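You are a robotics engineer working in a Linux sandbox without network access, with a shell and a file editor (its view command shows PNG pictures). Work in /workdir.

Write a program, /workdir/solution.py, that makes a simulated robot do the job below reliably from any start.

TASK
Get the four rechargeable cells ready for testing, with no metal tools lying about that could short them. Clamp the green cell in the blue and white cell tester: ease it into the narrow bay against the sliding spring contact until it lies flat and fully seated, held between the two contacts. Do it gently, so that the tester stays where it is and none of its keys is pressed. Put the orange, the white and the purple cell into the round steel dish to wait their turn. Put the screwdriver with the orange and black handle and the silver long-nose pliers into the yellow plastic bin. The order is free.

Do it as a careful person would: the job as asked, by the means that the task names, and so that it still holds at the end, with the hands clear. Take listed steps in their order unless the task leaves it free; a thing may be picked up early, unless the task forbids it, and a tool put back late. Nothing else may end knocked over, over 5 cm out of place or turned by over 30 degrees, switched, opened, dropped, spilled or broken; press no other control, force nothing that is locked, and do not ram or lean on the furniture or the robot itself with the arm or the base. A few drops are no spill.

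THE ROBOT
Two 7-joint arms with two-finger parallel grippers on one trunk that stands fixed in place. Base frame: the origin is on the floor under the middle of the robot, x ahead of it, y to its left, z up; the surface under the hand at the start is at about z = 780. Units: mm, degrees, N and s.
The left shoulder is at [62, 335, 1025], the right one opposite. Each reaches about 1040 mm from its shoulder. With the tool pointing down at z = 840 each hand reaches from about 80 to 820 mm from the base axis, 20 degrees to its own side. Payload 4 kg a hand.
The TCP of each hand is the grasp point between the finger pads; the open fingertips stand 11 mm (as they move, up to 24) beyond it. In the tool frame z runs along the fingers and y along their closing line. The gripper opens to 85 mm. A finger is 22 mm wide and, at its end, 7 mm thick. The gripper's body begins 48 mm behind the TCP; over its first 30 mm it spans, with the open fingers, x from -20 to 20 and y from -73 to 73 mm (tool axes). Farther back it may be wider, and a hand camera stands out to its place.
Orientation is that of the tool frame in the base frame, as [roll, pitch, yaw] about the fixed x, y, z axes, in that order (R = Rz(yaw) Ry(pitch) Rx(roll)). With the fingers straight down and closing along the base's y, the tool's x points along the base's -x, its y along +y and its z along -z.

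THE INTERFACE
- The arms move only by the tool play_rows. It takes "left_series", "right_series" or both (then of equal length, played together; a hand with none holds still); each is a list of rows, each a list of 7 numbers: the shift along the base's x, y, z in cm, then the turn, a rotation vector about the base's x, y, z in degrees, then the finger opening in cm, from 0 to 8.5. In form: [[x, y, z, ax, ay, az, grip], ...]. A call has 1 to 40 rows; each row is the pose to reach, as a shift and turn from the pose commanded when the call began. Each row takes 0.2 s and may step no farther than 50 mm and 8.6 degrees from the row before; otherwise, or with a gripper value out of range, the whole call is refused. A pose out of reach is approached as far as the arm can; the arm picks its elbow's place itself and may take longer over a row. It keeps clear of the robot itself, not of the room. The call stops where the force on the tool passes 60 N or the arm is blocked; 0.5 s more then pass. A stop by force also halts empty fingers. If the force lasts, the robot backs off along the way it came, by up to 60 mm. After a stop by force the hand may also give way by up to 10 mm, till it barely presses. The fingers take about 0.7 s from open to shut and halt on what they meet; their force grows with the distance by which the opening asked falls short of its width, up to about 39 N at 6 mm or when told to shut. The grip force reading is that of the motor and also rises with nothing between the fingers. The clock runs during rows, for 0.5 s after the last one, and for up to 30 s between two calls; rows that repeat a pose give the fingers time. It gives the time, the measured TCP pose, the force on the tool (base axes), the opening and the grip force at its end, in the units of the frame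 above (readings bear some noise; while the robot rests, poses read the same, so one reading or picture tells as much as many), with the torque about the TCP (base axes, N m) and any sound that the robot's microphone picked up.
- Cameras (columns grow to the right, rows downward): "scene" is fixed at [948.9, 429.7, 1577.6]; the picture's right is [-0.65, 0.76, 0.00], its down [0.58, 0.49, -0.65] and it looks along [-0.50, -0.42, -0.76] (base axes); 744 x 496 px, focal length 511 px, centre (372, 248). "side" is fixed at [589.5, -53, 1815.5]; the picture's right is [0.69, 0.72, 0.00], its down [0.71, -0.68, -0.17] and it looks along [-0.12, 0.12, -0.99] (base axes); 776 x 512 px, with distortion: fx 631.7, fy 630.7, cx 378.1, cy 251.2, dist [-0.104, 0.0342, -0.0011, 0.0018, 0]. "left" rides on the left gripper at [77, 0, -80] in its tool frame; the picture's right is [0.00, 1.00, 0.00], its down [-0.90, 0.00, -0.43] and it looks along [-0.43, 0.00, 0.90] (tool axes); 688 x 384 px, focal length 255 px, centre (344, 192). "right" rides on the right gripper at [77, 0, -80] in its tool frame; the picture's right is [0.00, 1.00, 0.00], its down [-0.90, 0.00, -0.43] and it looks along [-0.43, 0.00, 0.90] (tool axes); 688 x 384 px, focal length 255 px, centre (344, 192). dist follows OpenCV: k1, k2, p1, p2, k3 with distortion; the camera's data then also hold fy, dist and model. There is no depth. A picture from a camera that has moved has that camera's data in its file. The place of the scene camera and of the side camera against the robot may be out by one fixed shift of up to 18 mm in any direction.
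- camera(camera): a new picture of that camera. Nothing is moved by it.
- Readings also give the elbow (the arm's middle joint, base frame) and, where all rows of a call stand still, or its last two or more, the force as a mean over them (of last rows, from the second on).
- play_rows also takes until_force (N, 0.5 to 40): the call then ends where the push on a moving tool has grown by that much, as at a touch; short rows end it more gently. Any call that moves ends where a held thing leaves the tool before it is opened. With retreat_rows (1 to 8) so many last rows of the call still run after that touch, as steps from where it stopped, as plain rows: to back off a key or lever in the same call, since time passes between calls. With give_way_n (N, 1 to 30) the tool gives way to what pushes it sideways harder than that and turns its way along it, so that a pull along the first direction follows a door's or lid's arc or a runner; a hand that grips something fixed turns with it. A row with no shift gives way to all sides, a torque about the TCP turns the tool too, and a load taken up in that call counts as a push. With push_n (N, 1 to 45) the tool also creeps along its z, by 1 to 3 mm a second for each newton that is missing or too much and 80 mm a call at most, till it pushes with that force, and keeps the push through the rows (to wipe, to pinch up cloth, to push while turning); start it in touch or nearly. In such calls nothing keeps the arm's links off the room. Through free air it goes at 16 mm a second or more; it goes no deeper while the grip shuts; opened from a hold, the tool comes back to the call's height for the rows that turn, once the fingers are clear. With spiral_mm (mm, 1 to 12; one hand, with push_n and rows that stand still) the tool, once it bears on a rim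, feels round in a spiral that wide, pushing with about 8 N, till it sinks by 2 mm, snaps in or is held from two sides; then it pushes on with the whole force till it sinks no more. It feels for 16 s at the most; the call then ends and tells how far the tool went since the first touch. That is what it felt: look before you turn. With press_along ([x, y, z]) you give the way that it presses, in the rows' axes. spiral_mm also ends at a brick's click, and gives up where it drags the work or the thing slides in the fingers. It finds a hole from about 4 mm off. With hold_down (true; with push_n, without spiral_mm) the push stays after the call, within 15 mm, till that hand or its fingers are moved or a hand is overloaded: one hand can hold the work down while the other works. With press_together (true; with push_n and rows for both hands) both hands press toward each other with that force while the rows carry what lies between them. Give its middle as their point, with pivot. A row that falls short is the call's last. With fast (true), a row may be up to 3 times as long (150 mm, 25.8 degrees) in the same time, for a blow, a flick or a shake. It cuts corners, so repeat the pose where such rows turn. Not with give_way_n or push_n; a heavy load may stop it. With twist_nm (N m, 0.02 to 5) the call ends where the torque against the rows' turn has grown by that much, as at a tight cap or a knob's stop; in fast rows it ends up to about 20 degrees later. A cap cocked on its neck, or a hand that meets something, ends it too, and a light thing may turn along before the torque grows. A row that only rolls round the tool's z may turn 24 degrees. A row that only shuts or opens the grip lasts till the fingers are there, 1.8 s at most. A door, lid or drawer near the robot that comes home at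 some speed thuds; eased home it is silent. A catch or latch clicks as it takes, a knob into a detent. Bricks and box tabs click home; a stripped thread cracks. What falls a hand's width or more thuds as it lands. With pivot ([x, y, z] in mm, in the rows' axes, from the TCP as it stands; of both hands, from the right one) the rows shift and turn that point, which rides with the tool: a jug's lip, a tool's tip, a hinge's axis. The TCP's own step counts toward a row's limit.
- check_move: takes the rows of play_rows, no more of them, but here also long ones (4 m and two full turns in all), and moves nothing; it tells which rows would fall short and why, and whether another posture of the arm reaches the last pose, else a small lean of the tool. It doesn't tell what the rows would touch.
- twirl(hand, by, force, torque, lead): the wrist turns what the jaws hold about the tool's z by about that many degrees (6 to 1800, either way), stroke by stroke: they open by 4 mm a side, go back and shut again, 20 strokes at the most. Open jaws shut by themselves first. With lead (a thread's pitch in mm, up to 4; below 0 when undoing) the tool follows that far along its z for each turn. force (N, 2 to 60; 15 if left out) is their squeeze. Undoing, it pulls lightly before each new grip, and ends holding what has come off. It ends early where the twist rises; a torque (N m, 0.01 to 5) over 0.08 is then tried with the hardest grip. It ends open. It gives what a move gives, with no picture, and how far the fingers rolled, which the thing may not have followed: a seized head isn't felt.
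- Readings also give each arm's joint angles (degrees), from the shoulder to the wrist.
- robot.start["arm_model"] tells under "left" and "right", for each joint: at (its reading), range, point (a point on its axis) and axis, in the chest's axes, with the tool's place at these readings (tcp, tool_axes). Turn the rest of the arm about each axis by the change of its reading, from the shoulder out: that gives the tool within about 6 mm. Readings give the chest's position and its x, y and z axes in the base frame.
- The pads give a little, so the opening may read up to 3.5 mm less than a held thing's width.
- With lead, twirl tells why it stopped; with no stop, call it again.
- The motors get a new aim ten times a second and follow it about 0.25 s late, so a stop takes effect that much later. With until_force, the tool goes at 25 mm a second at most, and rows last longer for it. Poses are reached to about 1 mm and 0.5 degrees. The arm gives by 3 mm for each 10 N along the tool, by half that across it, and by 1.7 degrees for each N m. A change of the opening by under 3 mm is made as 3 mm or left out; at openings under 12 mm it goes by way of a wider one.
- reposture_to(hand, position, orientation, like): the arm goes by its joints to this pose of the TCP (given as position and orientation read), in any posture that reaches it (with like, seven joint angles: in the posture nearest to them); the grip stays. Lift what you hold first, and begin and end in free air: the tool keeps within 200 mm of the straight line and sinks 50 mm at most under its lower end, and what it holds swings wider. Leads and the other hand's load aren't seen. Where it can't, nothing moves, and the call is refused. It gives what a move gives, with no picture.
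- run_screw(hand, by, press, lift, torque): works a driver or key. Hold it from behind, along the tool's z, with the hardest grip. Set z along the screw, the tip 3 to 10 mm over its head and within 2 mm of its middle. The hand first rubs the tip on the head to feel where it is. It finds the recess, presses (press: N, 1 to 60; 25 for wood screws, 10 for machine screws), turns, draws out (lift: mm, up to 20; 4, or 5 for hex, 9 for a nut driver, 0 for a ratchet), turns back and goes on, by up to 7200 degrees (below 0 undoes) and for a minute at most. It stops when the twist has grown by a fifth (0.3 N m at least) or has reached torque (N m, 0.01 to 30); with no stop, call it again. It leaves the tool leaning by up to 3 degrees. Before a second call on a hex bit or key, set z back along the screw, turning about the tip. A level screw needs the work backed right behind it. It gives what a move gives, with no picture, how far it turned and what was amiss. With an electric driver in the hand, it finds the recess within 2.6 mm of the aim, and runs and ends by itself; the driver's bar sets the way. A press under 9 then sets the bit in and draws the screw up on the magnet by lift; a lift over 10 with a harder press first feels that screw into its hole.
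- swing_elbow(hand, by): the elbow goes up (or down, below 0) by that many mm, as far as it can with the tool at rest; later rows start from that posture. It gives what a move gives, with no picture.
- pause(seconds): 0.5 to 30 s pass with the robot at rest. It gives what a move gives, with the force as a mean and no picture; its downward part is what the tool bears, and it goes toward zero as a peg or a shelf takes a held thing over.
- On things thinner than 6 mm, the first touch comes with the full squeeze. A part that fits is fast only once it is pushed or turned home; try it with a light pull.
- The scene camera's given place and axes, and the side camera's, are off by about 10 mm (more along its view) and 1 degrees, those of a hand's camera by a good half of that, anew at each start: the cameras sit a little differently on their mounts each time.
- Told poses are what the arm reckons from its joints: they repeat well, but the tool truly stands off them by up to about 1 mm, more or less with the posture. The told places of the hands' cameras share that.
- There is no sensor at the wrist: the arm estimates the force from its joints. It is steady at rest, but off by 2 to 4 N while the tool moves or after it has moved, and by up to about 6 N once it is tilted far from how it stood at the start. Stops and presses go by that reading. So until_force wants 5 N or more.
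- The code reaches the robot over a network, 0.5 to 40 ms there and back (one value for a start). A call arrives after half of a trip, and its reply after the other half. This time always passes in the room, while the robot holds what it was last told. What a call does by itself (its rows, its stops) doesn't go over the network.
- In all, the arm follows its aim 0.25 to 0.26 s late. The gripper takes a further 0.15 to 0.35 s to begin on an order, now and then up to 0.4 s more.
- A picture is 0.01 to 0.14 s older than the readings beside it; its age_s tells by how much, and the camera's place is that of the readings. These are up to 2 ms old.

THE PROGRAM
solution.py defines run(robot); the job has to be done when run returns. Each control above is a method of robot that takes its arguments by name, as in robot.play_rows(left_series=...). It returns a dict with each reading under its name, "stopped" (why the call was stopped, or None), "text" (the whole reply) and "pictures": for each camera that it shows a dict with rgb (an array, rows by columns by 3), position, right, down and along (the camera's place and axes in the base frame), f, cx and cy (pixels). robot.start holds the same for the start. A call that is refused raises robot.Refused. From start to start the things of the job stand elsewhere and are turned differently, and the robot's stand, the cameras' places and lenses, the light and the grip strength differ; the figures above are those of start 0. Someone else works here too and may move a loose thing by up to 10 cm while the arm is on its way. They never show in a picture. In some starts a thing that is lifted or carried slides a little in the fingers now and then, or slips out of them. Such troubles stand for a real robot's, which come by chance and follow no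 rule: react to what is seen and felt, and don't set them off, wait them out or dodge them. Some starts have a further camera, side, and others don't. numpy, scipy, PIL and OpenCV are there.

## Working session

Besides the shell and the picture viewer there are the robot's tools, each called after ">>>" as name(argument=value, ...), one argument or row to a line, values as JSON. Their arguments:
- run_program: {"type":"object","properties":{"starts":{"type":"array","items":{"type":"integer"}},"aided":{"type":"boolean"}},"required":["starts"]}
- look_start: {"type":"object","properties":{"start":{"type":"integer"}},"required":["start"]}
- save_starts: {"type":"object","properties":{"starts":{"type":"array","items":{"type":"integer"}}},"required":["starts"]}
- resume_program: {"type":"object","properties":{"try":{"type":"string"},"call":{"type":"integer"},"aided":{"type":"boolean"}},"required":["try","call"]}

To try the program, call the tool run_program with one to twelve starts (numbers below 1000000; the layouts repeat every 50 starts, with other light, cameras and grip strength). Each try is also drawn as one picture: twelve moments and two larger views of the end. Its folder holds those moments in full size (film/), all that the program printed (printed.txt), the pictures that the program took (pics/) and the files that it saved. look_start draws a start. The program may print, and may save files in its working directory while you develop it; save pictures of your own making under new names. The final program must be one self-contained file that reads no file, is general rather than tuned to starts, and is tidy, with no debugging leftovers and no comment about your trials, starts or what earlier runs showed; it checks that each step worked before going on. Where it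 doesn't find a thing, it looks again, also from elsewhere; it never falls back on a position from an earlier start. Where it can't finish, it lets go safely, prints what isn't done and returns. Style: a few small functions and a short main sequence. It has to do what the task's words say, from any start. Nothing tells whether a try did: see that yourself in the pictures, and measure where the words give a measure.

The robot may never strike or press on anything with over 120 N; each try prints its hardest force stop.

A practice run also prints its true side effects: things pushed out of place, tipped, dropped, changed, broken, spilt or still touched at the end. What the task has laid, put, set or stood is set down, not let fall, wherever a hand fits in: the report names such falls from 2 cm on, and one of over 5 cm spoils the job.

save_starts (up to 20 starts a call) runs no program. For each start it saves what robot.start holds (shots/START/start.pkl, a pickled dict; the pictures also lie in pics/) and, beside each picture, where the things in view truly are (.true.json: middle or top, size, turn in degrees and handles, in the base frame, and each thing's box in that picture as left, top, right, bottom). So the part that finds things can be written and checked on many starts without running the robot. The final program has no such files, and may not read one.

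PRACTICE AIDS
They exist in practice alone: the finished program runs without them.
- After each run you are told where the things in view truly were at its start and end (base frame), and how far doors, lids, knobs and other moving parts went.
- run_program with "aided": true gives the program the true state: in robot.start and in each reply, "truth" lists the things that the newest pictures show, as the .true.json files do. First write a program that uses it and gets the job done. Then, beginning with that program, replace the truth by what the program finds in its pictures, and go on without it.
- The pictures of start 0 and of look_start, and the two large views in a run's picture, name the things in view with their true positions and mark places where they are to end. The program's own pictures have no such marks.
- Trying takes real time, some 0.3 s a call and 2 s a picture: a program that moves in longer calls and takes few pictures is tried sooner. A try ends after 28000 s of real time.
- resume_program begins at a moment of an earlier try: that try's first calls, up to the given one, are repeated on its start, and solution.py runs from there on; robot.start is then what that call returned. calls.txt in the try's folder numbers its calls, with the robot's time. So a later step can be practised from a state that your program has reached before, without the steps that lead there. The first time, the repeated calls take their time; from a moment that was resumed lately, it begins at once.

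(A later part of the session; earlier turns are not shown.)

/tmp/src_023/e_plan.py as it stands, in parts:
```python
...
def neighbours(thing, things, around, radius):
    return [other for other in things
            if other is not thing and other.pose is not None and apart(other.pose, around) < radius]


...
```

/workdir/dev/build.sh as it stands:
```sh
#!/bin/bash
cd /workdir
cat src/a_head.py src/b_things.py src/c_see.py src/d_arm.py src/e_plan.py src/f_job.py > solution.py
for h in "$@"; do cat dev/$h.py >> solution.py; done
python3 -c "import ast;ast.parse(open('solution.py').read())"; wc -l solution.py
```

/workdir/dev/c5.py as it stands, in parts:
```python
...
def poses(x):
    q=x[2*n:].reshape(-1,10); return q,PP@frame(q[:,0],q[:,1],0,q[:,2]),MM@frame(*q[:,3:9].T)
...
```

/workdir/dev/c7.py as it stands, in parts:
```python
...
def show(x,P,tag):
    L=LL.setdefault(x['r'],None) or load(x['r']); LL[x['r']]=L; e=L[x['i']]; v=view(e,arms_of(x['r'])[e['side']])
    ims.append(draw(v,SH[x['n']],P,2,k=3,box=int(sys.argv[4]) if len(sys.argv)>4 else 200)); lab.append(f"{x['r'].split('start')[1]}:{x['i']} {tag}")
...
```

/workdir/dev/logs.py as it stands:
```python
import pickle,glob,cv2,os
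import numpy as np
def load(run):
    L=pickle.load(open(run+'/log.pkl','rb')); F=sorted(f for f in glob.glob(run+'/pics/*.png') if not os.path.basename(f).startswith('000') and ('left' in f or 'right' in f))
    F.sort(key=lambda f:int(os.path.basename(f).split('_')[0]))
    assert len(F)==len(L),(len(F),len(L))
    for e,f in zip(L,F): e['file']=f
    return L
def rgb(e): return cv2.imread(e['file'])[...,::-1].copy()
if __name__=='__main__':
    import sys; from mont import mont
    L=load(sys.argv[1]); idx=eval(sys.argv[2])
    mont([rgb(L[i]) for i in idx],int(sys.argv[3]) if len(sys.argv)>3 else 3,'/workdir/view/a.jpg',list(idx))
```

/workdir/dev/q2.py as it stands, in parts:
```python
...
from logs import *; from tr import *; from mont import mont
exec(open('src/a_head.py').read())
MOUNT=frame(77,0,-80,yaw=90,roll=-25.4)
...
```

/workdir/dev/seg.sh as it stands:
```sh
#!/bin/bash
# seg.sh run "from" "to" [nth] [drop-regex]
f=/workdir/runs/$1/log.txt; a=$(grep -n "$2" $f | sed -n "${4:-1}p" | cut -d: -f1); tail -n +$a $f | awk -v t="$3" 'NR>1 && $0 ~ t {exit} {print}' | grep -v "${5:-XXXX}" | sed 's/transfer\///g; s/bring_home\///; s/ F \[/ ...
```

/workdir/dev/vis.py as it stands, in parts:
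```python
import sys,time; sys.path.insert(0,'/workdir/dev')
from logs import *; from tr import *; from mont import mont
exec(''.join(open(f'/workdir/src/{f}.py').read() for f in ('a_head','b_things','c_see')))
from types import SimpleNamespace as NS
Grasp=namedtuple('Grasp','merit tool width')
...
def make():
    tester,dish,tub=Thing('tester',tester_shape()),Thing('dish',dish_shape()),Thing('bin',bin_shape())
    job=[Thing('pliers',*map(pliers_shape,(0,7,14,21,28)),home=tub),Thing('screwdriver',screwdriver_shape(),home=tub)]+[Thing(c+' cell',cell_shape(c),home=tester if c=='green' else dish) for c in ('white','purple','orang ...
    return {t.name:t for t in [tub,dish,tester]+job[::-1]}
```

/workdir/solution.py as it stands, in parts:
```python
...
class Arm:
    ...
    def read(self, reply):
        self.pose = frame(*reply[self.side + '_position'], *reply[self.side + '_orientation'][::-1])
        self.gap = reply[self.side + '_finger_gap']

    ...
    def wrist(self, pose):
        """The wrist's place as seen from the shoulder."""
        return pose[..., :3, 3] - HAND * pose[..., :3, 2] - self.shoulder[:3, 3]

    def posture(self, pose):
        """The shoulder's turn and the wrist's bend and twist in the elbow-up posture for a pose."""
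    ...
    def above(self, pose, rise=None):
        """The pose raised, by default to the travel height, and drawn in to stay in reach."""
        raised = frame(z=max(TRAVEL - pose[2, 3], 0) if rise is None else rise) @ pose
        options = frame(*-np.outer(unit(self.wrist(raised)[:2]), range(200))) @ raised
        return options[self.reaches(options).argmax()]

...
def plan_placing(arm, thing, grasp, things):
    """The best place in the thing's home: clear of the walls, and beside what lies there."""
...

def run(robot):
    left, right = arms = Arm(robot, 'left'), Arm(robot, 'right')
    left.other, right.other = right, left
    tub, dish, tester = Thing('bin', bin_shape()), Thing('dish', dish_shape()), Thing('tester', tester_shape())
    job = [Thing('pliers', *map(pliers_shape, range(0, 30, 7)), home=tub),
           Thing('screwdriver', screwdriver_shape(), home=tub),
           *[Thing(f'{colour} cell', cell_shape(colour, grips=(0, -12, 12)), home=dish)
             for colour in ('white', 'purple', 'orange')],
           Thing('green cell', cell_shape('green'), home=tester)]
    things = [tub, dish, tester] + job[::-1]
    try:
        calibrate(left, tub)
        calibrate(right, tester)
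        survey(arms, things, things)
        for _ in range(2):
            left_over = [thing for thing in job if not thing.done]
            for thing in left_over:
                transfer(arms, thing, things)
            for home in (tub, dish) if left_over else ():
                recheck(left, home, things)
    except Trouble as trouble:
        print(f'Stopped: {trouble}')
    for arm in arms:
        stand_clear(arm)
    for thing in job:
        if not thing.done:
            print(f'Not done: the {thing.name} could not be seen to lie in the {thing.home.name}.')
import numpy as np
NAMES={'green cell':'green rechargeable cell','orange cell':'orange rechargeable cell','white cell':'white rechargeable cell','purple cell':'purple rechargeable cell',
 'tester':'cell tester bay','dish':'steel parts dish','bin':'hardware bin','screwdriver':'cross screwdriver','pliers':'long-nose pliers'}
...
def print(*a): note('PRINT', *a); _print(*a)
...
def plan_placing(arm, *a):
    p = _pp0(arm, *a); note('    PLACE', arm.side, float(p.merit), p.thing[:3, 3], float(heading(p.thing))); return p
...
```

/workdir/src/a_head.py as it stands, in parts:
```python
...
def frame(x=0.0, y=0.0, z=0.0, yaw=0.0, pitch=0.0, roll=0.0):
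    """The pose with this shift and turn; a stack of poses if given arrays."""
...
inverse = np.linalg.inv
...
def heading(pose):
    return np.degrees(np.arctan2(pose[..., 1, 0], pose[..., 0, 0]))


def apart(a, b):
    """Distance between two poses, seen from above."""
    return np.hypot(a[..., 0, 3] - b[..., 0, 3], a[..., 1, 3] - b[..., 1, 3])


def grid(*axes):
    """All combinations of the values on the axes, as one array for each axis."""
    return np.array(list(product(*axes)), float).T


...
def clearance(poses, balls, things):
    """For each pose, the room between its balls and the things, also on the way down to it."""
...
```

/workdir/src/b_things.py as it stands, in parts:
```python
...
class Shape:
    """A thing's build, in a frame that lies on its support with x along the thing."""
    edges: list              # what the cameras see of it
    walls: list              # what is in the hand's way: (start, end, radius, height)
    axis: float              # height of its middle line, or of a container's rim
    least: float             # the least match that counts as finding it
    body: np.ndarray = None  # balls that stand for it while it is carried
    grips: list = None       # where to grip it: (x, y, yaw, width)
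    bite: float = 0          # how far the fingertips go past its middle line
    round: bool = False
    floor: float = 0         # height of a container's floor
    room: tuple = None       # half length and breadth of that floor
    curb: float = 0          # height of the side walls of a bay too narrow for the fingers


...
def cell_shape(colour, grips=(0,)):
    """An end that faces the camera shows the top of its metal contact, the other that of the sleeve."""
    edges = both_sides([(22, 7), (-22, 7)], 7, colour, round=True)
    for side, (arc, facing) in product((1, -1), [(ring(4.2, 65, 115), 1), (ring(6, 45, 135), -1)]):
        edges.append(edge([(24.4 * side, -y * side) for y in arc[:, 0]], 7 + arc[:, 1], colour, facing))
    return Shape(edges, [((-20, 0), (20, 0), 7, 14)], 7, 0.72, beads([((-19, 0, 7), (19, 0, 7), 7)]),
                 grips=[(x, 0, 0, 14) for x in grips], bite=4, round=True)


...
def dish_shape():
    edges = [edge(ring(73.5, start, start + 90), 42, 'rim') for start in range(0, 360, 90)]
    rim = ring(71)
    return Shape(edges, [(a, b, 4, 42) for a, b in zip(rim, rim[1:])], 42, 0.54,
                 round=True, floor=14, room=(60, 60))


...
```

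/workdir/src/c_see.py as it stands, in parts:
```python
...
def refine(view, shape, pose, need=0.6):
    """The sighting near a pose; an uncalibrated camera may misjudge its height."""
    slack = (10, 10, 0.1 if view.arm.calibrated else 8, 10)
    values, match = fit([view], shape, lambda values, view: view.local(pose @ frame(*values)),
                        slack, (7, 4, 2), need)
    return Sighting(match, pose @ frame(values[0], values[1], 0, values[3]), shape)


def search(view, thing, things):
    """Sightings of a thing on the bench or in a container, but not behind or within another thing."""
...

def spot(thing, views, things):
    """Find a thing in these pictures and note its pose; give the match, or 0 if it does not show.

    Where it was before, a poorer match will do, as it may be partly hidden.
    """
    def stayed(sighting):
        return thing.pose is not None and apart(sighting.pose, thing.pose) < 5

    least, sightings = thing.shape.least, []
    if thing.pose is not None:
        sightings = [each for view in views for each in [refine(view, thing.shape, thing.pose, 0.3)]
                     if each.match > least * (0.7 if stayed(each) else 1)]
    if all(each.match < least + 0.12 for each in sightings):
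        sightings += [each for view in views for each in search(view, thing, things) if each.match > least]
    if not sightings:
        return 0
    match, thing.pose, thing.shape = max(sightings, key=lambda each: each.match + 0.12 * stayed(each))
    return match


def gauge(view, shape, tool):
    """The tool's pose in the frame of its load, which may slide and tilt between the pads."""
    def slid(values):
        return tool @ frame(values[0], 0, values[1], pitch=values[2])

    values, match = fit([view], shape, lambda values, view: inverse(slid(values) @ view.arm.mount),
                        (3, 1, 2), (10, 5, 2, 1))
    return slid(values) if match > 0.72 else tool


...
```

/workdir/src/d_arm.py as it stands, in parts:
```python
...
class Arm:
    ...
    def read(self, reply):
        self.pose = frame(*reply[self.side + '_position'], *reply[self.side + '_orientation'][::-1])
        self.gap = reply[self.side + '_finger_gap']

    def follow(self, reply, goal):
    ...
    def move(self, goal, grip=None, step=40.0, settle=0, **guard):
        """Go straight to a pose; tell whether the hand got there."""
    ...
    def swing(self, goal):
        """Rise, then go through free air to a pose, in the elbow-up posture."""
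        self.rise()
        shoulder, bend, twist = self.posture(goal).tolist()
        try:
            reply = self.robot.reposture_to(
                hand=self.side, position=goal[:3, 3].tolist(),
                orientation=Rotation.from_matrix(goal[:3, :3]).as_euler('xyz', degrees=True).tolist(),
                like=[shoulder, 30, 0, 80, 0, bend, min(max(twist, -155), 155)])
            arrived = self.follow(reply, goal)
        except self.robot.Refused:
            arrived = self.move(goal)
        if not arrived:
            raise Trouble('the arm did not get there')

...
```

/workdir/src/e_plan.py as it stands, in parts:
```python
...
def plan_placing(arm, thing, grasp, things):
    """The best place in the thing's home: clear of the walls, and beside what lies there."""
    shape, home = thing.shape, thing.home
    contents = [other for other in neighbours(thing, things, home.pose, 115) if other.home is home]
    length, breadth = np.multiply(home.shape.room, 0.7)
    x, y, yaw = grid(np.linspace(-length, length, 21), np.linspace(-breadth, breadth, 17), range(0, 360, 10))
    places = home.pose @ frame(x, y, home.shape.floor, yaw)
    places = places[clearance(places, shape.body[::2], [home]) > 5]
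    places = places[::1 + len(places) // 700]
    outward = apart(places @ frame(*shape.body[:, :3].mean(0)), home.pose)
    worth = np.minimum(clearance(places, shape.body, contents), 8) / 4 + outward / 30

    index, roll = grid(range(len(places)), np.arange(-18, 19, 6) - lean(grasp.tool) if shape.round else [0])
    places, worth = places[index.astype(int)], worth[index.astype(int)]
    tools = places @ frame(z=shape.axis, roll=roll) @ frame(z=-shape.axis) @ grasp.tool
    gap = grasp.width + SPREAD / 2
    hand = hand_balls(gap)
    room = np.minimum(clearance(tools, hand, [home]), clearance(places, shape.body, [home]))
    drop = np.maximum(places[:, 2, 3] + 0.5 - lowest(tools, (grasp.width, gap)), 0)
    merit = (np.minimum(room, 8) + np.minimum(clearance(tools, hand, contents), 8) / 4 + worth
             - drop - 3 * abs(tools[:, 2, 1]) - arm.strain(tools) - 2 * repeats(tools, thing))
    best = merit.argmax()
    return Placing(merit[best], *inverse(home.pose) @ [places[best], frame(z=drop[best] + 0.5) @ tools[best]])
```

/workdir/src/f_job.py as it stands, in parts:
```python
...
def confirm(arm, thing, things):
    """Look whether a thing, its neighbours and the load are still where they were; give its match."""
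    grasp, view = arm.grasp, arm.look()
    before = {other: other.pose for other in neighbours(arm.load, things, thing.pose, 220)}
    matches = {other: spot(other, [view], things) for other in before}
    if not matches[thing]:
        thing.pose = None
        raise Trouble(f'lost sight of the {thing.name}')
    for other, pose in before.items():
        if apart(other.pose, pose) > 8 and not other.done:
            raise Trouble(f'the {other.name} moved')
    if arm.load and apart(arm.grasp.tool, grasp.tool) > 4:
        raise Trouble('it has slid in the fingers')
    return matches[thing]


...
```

```bash
cd /workdir; cat > /tmp/g.py <<'E'
import sys; sys.path.insert(0,'/workdir/dev')
from vis import *
exec(''.join(open(f'/workdir/src/{f}.py').read() for f in ('d_arm','e_plan')))
s=pickle.load(open('/workdir/shots/31/start.pkl','rb')); arm=Arm(NS(start=s),'right')
e=load('/workdir/runs/024_start81')[30]; T=make()
for n,t in T.items(): t.pose=e['known'][n]
p=plan_placing(arm,T['white cell'],Grasp(*e['grasp']),list(T.values())); low=T['dish'].pose@p.tool; g=arm.above(low)
for P in (e['tool'],low,g): print(np.round(P[:3,3],1).tolist(),np.round(Rotation.from_matrix(P[:3,:3]).as_euler('xyz',degrees=True),1).tolist(),np.round(arm.posture(P)),np.linalg.norm(arm.wrist(P)))
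open('/workdir/solution.py','w').write(f'''
def run(robot):
    print(robot.start['right_joint angles'])
    for like in ({[*np.round(arm.posture(g)[:1]).tolist(),30,0,80,0,*np.round(arm.posture(g)[1:]).tolist()]}, None):
        try:
            r=robot.reposture_to(hand='right',position={g[:3,3].tolist()},orientation={Rotation.from_matrix(g[:3,:3]).as_euler('xyz',degrees=True).tolist()},**({{'like':like}} if like else {{}}))
            print(r['right_joint angles']); break
        except robot.Refused as e: print('REFUSED',e)
''')
E
python3 /tmp/g.py
```

```text
[555.4, -137.2, 990.2] [179.9, 19.9, -175.6] [ 26.  46. 153.] 502.39338895735614
[589.8, 103.6, 821.5] [-180.0, 20.0, -76.8] [ 31.  61. -98.] 651.8956517180663
[589.8, 103.6, 990.0] [-180.0, 20.0, -76.8] [  31.   83. -107.] 694.9488014159851
```

>>> resume_program(
  try="024_start81",
  call=101,
)

```text
start 81: the program ran to its end; ended at 268 s after 2 calls; force stops 0; side effects: white cell is still touched; picture: runs/025_start81/film.png
truly, at the start (base frame, mm): green rechargeable cell middle [323.0, -61.0, 787.0], turned 47.0 degrees; cell tester bay top [464.0, -207.0, 798.0], turned -78.0 degrees; orange rechargeable cell middle [359.0, -147.0, 787.0], turned -115.0 degrees; steel parts dish middle [620.0, 110.0, 801.0], turned -90.0 degrees; white rechargeable cell middle [577.0, -135.0, 787.0], turned 95.0 degrees; purple rechargeable cell middle [420.0, -110.0, 787.0], turned -90.0 degrees; cross screwdriver middle [580.0, -40.0, 795.0], turned -10.0 degrees; hardware bin middle [385.0, 115.0, 842.0], turned -90.0 degrees; long-nose pliers middle [770.0, 17.0, 783.0], turned 168.0 degrees; inlet wire middle [364.0, -343.0, 817.0]; earth wire middle [375.0, -333.0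, 806.0]; brown live wire middle [362.0, -346.0, 806.0]; mains fan rotor middle [323.0, -303.0, 800.0], turned to -0.0 degrees (shut 0.0, open 360.0); tester off button middle [458.0, -229.0, 800.0], slid to -0.0 (shut 0.0, open 2.0); tester zero button middle [470.0, -226.0, 800.0], slid to -0.0 (shut 0.0, open 2.0); tester hold button middle [482.0, -225.0, 800.0], slid to -0.0 (shut 0.0, open 2.0)
truly, at the end (base frame, mm): green rechargeable cell middle [323.0, -61.0, 787.0], turned 47.0 degrees; cell tester bay top [461.0, -200.0, 798.0], turned -83.0 degrees; orange rechargeable cell middle [359.0, -147.0, 787.0], turned -115.0 degrees; steel parts dish middle [620.0, 110.0, 801.0], turned -90.0 degrees; white rechargeable cell middle [577.0, -136.0, 971.0], turned 94.0 degrees; purple rechargeable cell middle [420.0, -110.0, 787.0], turned -90.0 degrees; cross screwdriver middle [400.0, 100.0, 794.0], turned 25.0 degrees; hardware bin middle [385.0, 115.0, 842.0], turned -90.0 degrees; long-nose pliers middle [370.0, 138.0, 787.0], turned -78.0 degrees; tester on button middle [505.0, -217.0, 800.0], slid to -0.0 (shut 0.0, open 2.0); tester test button middle [491.0, -218.0, 800.0], slid to -0.0 (shut 0.0, open 2.0); blue and white cell tester middle [502.0, -205.0, 795.0], turned -95.0 degrees; tester hold button middle [478.0, -218.0, 800.0], slid to -0.0 (shut 0.0, open 2.0); lid middle [621.0, -247.0, 806.0], turned -90.0 degrees; tester zero button middle [466.0, -219.0, 800.0], slid to -0.0 (shut 0.0, open 2.0); tester off button middle [453.0, -220.0, 800.0], slid to -0.0 (shut 0.0, open 2.0)
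truly, parts that move: mains fan rotor turns from 0 (shut) to 360 (open) degrees: -0 at the start, -0 to -0 on the way, -0 at the end; tester off button slides from 0 (shut) to 2 (open) mm: -0 at the start, -0 to -0 on the way, -0 at the end; tester zero button slides from 0 (shut) to 2 (open) mm: -0 at the start, -0 to -0 on the way, -0 at the end; tester hold button slides from 0 (shut) to 2 (open) mm: -0 at the start, -0 to -0 on the way, -0 at the end; pliers handle turns from 0 (shut) to 28 (open) degrees: -0 at the start, -0 to 1.7 on the way, 1.7 at the end; tester test button slides from 0 (shut) to 2 (open) mm: -0 at the start, -0 to -0 on the way, -0 at the end; tester on button slides from 0 (shut) to 2 (open) mm: -0 at the start, -0 to -0 on the way, -0 at the end; alcohol spray trigger turns from 0 (shut) to 20 (open) degrees: -0 at the start, -0 to -0 on the way, -0 at the end
[-4.6, 27.0, -43.9, 94.0, 35.8, 52.5, 132.4]
REFUSED it found no way there; nothing moved
REFUSED it found no way there; nothing moved
```

```bash
cd /workdir; grep -n "SPOT bin\|JOB\|PRINT" runs/024_start50/log.txt | cut -c1-120 | tail -32; dev/seg.sh 024_start50 "JOB purple" "JOB orange" 1 "SPOT \(ora\|pli\|scr\|gre\)" | head -24
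```

```text
6:    SPOT bin 0.92 [438.3 166.9 780. ] 0.26 err [3.3 1.9 0. ] 0.3  
52:JOB pliers
76:PRINT pliers: it has slipped from the fingers
86:PRINT pliers: the pliers moved
113:    SPOT bin 0.88 [433.7 163.8 780. ] -0.14 err [-1.3 -1.2  0. ] -0.1  
120:    SPOT bin 0.87 [434.2 163.7 780. ] -0.12 err [-0.8 -1.3  0. ] -0.1  
131:JOB screwdriver
139:    SPOT bin 0.82 [434.3 163.6 780. ] -0.09 err [-0.7 -1.4  0. ] -0.1  
149:    SPOT bin 0.86 [435.4 163.5 780. ] 0.05 err [ 0.4 -1.5  0. ] 0.0  
157:PRINT screwdriver: the dish moved
168:    SPOT bin 0.84 [436.6 164.6 780. ] 0.01 err [ 1.6 -0.4  0. ] 0.0  
176:PRINT screwdriver: the dish moved
184:    SPOT bin 0.87 [436.6 164.9 780. ] -0.12 err [ 1.6 -0.1  0. ] -0.1  
194:    SPOT bin 0.84 [437.  165.2 780. ] -0.04 err [2.  0.2 0. ] -0.0  
215:    SPOT bin 0.90 [436.4 164.9 780. ] -0.23 err [ 1.4 -0.1  0. ] -0.2  
222:    SPOT bin 0.86 [436.2 164.7 780. ] -0.27 err [ 1.2 -0.3  0. ] -0.3  
233:JOB white cell
262:    SPOT bin 0.99 [436.1 165.3 780. ] -0.2 err [1.1 0.3 0. ] -0.2  
268:    SPOT bin 0.95 [435.6 165.3 780. ] -0.23 err [0.6 0.3 0. ] -0.2  
272:PRINT white cell: the hand met something
279:    SPOT bin 0.78 [435.5 165.1 780. ] -0.02 err [0.5 0.1 0. ] -0.0  
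285:    SPOT bin 0.76 [435.6 166.  780. ] -0.06 err [0.6 1.  0. ] -0.1  
295:JOB purple cell
329:    SPOT bin 0.86 [421.7 164.5 780. ] -0.01 err [-1.3 -1.5  0. ] -0.0 JUMP 14 
333:PRINT purple cell: the bin moved
354:JOB orange cell
401:JOB green cell
408:    SPOT bin 0.86 [424.6 165.9 780. ] -0.36 err [ 1.6 -0.1  0. ] -0.4  
415:    SPOT bin 0.00   
472:    SPOT bin 0.92 [422.4 164.9 780. ] -0.27 err [-0.6 -1.1  0. ] -0.3  
JOB purple cell
 GRASP left 8.0 [ 0. 0. 27.5] [ 0. -0. 0.] 14
 PLACE left 13.1 [-29.4 -15.8 14. ] -20.0
 GRASP right 8.0 [ 0. 0. 27.5] [ 0. -0. 0.] 14
 PLACE right 11.6 [-25.2 -10.5 14. ] -0.0
 414.5 right travel/park/swing [ 249.8 -450. 1150.6] gap 85.3 [1.8 0.7 0. ] j7 5.0 
 419.1 left pick_up/travel/swing [463.3 -56.9 989.8] gap 48.1 [0. 0.6 1.5] j7 -29.9 
 420.8 left pick_up/set_grip [463.3 -56.9 989.8] gap 29.9 [-0.1 0.7 1.6] j7 -29.9 
LOOK 42 pick_up/confirm/look
 SPOT tester 0.92 [ 513.3 -157.5 780. ] 11.9 err [-0.8 -0.3 0. ] 0.4 
 SPOT purple cell 0.94 [460.8 -58. 780. ] 171.6 err [-1. -1.1 0. ] 0.6 
 427.2 left pick_up/lower [461.1 -58. 857.4] gap 29.9 [-0.7 -0.1 1.8] j7 -30.1 
LOOK 43 pick_up/confirm/look
 SPOT tester 0.77 [ 514. -157. 780.] 12.0 err [-0. -0. 0.] 0.5 
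 SPOT purple cell 0.94 [461.9 -57.9 780. ] 170.9 err [ 0. -0.9 0. ] -0.1 
 428.9 left pick_up [462. -57.9 848. ] gap 29.9 [-1. -0.3 1.8] j7 -29.5 
 431.1 left pick_up/lower [461.8 -57.8 807.2] gap 29.9 [ 0.4 -0.7 1.1] j7 -29.2 
 432.8 left pick_up/set_grip [461.8 -57.8 807.3] gap 14.3 [ 0.2 -0.5 1.1] j7 -29.2 
 434.1 left pick_up/lift [462. -58. 852.9] gap 14.0 [ 0.3 -0.2 0.1] j7 -29.7 
 435.0 left pick_up/lift [474.5 -58.1 877.2] gap 14.0 [-0.8 -0.8 -0.8] j7 -29.2 
 436.1 left lift/rise [474. -57.4 907.5] gap 14.0 [-0.3 0.2 0. ] j7 -29.5 
 437.3 left lift/rise [474.1 -58. 990.7] gap 14.0 [-0.7 -0.1 0.5] j7 -30.3 
LOOK 44 pick_up/lift/look
 FIT gauge [-1. 0.4 3.2] 0.80
```

```bash
cd /workdir; python3 - <<'E'
import sys; sys.path.insert(0,'dev')
import logs,numpy as np
L=logs.load('runs/024_start50')
for i in range(38,47): print(i,L[i]['tag'],L[i]['truth'].get('hardware bin',{}).get('centre'), np.round(L[i]['tool'][:3,3]), np.round(L[i]['tool'][:3,:2].T,2).tolist())
E
sed -n 280,330p runs/024_start50/log.txt | grep -v SPOT | cut -c1-130 | sed 's/bring_home\///;s/\/move\/follow//' | head -14; python3 dev/logs.py runs/024_start50 "[40,41,42,45]" 2
```

```text
38 put_away/approach/confirm/look [435.0, 165.0, 842.0] [611. 152. 872.] [[-0.93, 0.37, 0.0], [0.36, 0.93, 0.1]]
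39 put_away/approach/confirm/look [435.0, 165.0, 842.0] [586. 135. 991.] [[0.56, -0.83, -0.03], [-0.83, -0.55, -0.11]]
40 put_away/approach/confirm/look [435.0, 165.0, 842.0] [609. 165. 873.] [[0.44, -0.9, -0.03], [-0.89, -0.44, -0.1]]
41 transfer/bring_home/put_away/look [423.0, 166.0, 842.0] [580. 141. 991.] [[0.36, -0.93, -0.03], [-0.93, -0.36, -0.1]]
42 bring_home/pick_up/confirm/look [423.0, 166.0, 842.0] [463. -57. 990.] [[0.99, -0.17, -0.0], [-0.17, -0.99, 0.0]]
43 bring_home/pick_up/confirm/look [423.0, 166.0, 842.0] [461. -58. 857.] [[0.99, -0.15, -0.0], [-0.15, -0.99, 0.0]]
44 bring_home/pick_up/lift/look [423.0, 166.0, 842.0] [474. -58. 991.] [[0.99, -0.16, -0.0], [-0.16, -0.99, -0.0]]
45 put_away/approach/confirm/look [423.0, 166.0, 842.0] [679. 176. 990.] [[0.66, -0.75, 0.05], [-0.75, -0.66, 0.0]]
46 put_away/approach/confirm/look [423.0, 166.0, 842.0] [672. 153. 990.] [[0.03, -1.0, 0.09], [-1.0, -0.03, 0.0]]
   391.7 right approach/lower [608.6 165.  872.6] gap 14.0 F [1.2 0.3 2.4] j7 -98.3  
LOOK 40 put_away/approach/confirm/look
    FIT gauge [-1.8  0.2  2.5] 0.87
   395.3 right put_away/lower [614.5 173.1 823.3] gap 14.0 F [0.5 0.6 1.1] j7 -104.1  
   397.0 right release/set_grip [614.5 173.  823.1] gap 21.6 F [ 0.8 -0.5  1.8] j7 -104.6  
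   398.1 right put_away/rise [609.6 169.3 852.5] gap 21.6 F [ 1.9 -0.5  0. ] j7 -104.3  
   399.4 right put_away/rise [579.9 140.9 990.6] gap 21.6 F [ 1.6 -2.   0. ] j7 -103.2  
   401.7 right put_away/set_grip [579.7 141.  990.6] gap 85.3 F [ 0.5 -0.5  3.1] j7 -103.3  
LOOK 41 transfer/put_away/look
JOB purple cell
    GRASP left 8.0 [ 0.   0.  27.5] [ 0. -0.  0.] 14
    PLACE left 13.1 [-29.4 -15.8  14. ] -20.0
    GRASP right 8.0 [ 0.   0.  27.5] [ 0. -0.  0.] 14
    PLACE right 11.6 [-25.2 -10.5  14. ] -0.0
```

View /workdir/view/a.jpg

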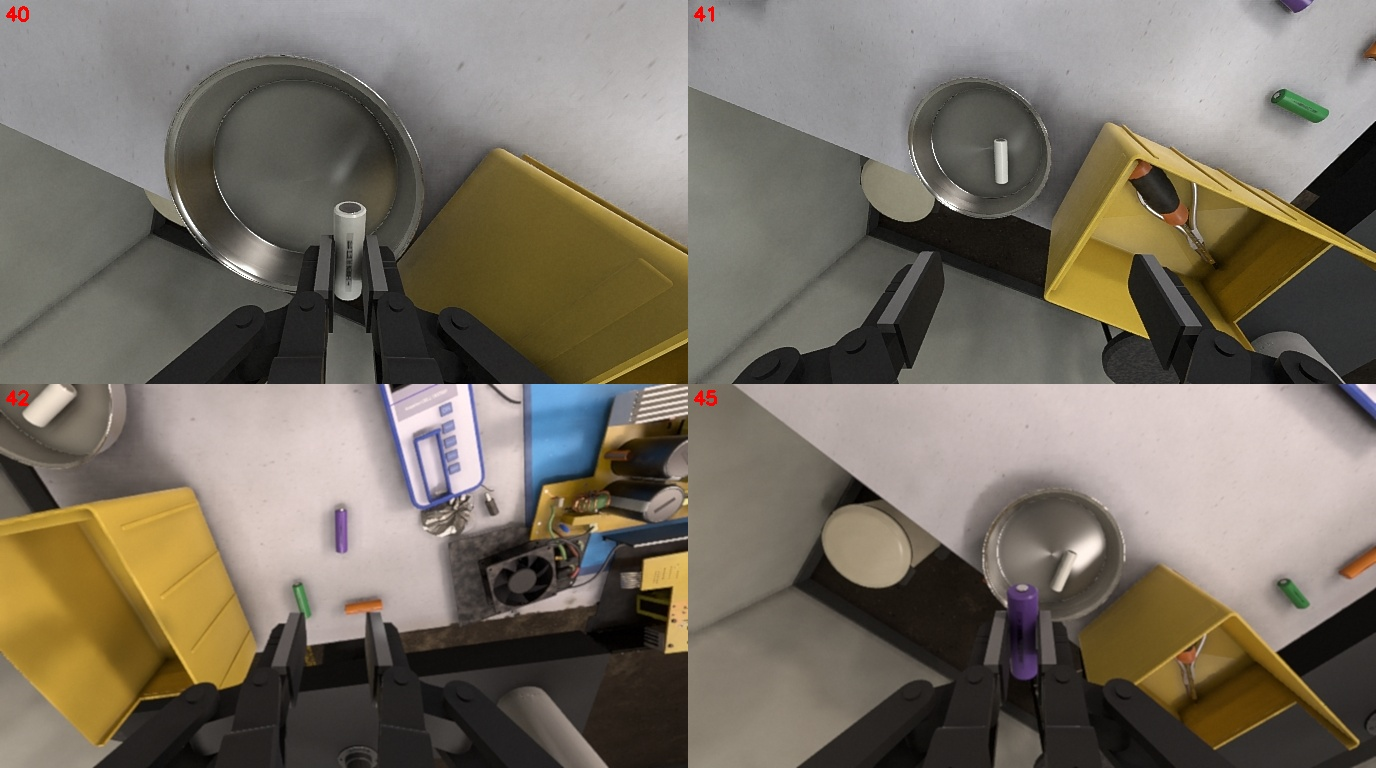

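```bash
cd /workdir; python3 - <<'E'
def sub(p,a,b,n=1):
    s=open(p).read(); assert s.count(a)>=1,(p,a); open(p,'w').write(s.replace(a,b))
sub('src/a_head.py','''def grid(*axes):''','''def drift(a, b):
    """How far a thing has moved or turned between two poses."""
    ends = frame([-20, 20])
    return apart(a @ ends, b @ ends).max()


def grid(*axes):''')
sub('src/b_things.py','''    round: bool = False
''','''    round: bool = False
    symmetry: float = 360    # turned by this much, it looks the same
''')
sub('src/b_things.py',"bite=4, round=True)","bite=4, round=True, symmetry=180)")
sub('src/b_things.py',"round=True, floor=14,","round=True, symmetry=1, floor=14,")
s=open('src/c_see.py').read()
a=s.index("def spot("); b=s.index("def gauge(")
s=s[:a]+'''def spot(thing, views, things):
    """Find a thing in these pictures and note its pose; give the match, or 0 if it does not show.

    Where it was before, a poorer match will do, as it may be partly hidden.
    """
    def aligned(pose):
        """Of the poses that look alike, the one nearest to the last."""
        turn = 0 if thing.pose is None else heading(inverse(pose) @ thing.pose)
        return pose @ frame(yaw=round(turn / thing.shape.symmetry) * thing.shape.symmetry)

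    def stayed(sighting):
        return thing.pose is not None and drift(aligned(sighting.pose), thing.pose) < 6

    least, sightings = thing.shape.least, []
    if thing.pose is not None:
        sightings = [each for view in views for each in [refine(view, thing.shape, thing.pose, 0.3)]
                     if each.match > least * (0.7 if stayed(each) else 1)]
    if all(each.match < least + 0.12 for each in sightings):
        sightings += [each for view in views for each in search(view, thing, things) if each.match > least]
    if not sightings:
        return 0
    match, pose, thing.shape = max(sightings, key=lambda each: each.match + 0.12 * stayed(each))
    thing.pose = aligned(pose)
    return match


'''+s[b:]
open('src/c_see.py','w').write(s)
sub('src/f_job.py',"if apart(other.pose, pose) > 8 and not other.done:","if drift(other.pose, pose) > 10 and not other.done:")
sub('src/d_arm.py',"""        self.gap = reply[self.side + '_finger_gap']
""","""        self.gap, self.twist = reply[self.side + '_finger_gap'], reply[self.side + '_joint angles'][6]
""")
sub('src/d_arm.py',"""            arrived = self.move(goal)
        if not""","""            untwisted = self.aim @ frame(yaw=-self.sign * self.twist), goal @ frame(yaw=-self.sign * twist)
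            arrived = all(self.move(pose) for pose in (*untwisted, goal))
        if not""")
sub('src/d_arm.py','''"""Rise, then go through free air to a pose, in the elbow-up posture."""''','''"""Rise, then go through free air to a pose: by the joints, or else straight with the wrist untwisted."""''')
sub('src/e_plan.py',"""    length, breadth = np""","""    taller = [other for other in neighbours(thing, things, home.pose, 300) if other.shape.axis > home.shape.axis]
    length, breadth = np""")
sub('src/e_plan.py',"""    room = np.minimum(clearance(tools, hand, [home]), clearance(places, shape.body, [home]))
""","""    room = np.min([clearance(tools, hand, [home]), clearance(tools, hand, taller) - 10,
                   clearance(places, shape.body, [home])], 0)
""")
E
cat > /tmp/k2.py <<'E'
import pickle,glob,numpy as np
exec(''.join(open(f'/workdir/src/{f}.py').read() for f in ('a_head','b_things','c_see','d_arm','e_plan')))
from types import SimpleNamespace as NS
s=pickle.load(open('/workdir/shots/0/start.pkl','rb'))
for side in ('left','right'):
    a=Arm(NS(start=s),side); print(a.twist,a.posture(a.pose),a.posture(a.pose@frame(yaw=-a.sign*a.twist)))
E
python3 /tmp/k2.py; dev/seg.sh 024_start50 "JOB screw" "JOB white" 1 | head -60 | grep "SPOT dish\|PRINT\|LOOK"
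```

```text
147.6 [ 33.06305901  96.45102086 146.93694099] [33.06305901 96.45102086 -0.66305901]
143.9 [ 35.22918661  93.65641649 144.77081339] [35.22918661 93.65641649  0.87081339]
LOOK 25 pick_up/confirm/look
 SPOT dish 0.84 [644.7 171.3 780. ] -116.8 err [ 0.9 -2.2 0. ] 0.0 
LOOK 26 pick_up/confirm/look
 SPOT dish 0.77 [648.6 162.9 780. ] -111.1 err [8.9 2.4 0. ] 0.0 BAD JUMP 9 
PRINT screwdriver: the dish moved
LOOK 27 pick_up/confirm/look
 SPOT dish 0.83 [647.1 172.3 780. ] -115.6 err [-0.3 0.1 0. ] 0.0 JUMP 9 
PRINT screwdriver: the dish moved
LOOK 28 pick_up/confirm/look
 SPOT dish 0.86 [647.5 172.2 780. ] -114.4 err [-0.2 0.5 0. ] 0.0 
```

```bash
cd /workdir; dev/build.sh tr hook_log
```

```text
1078 solution.py
```

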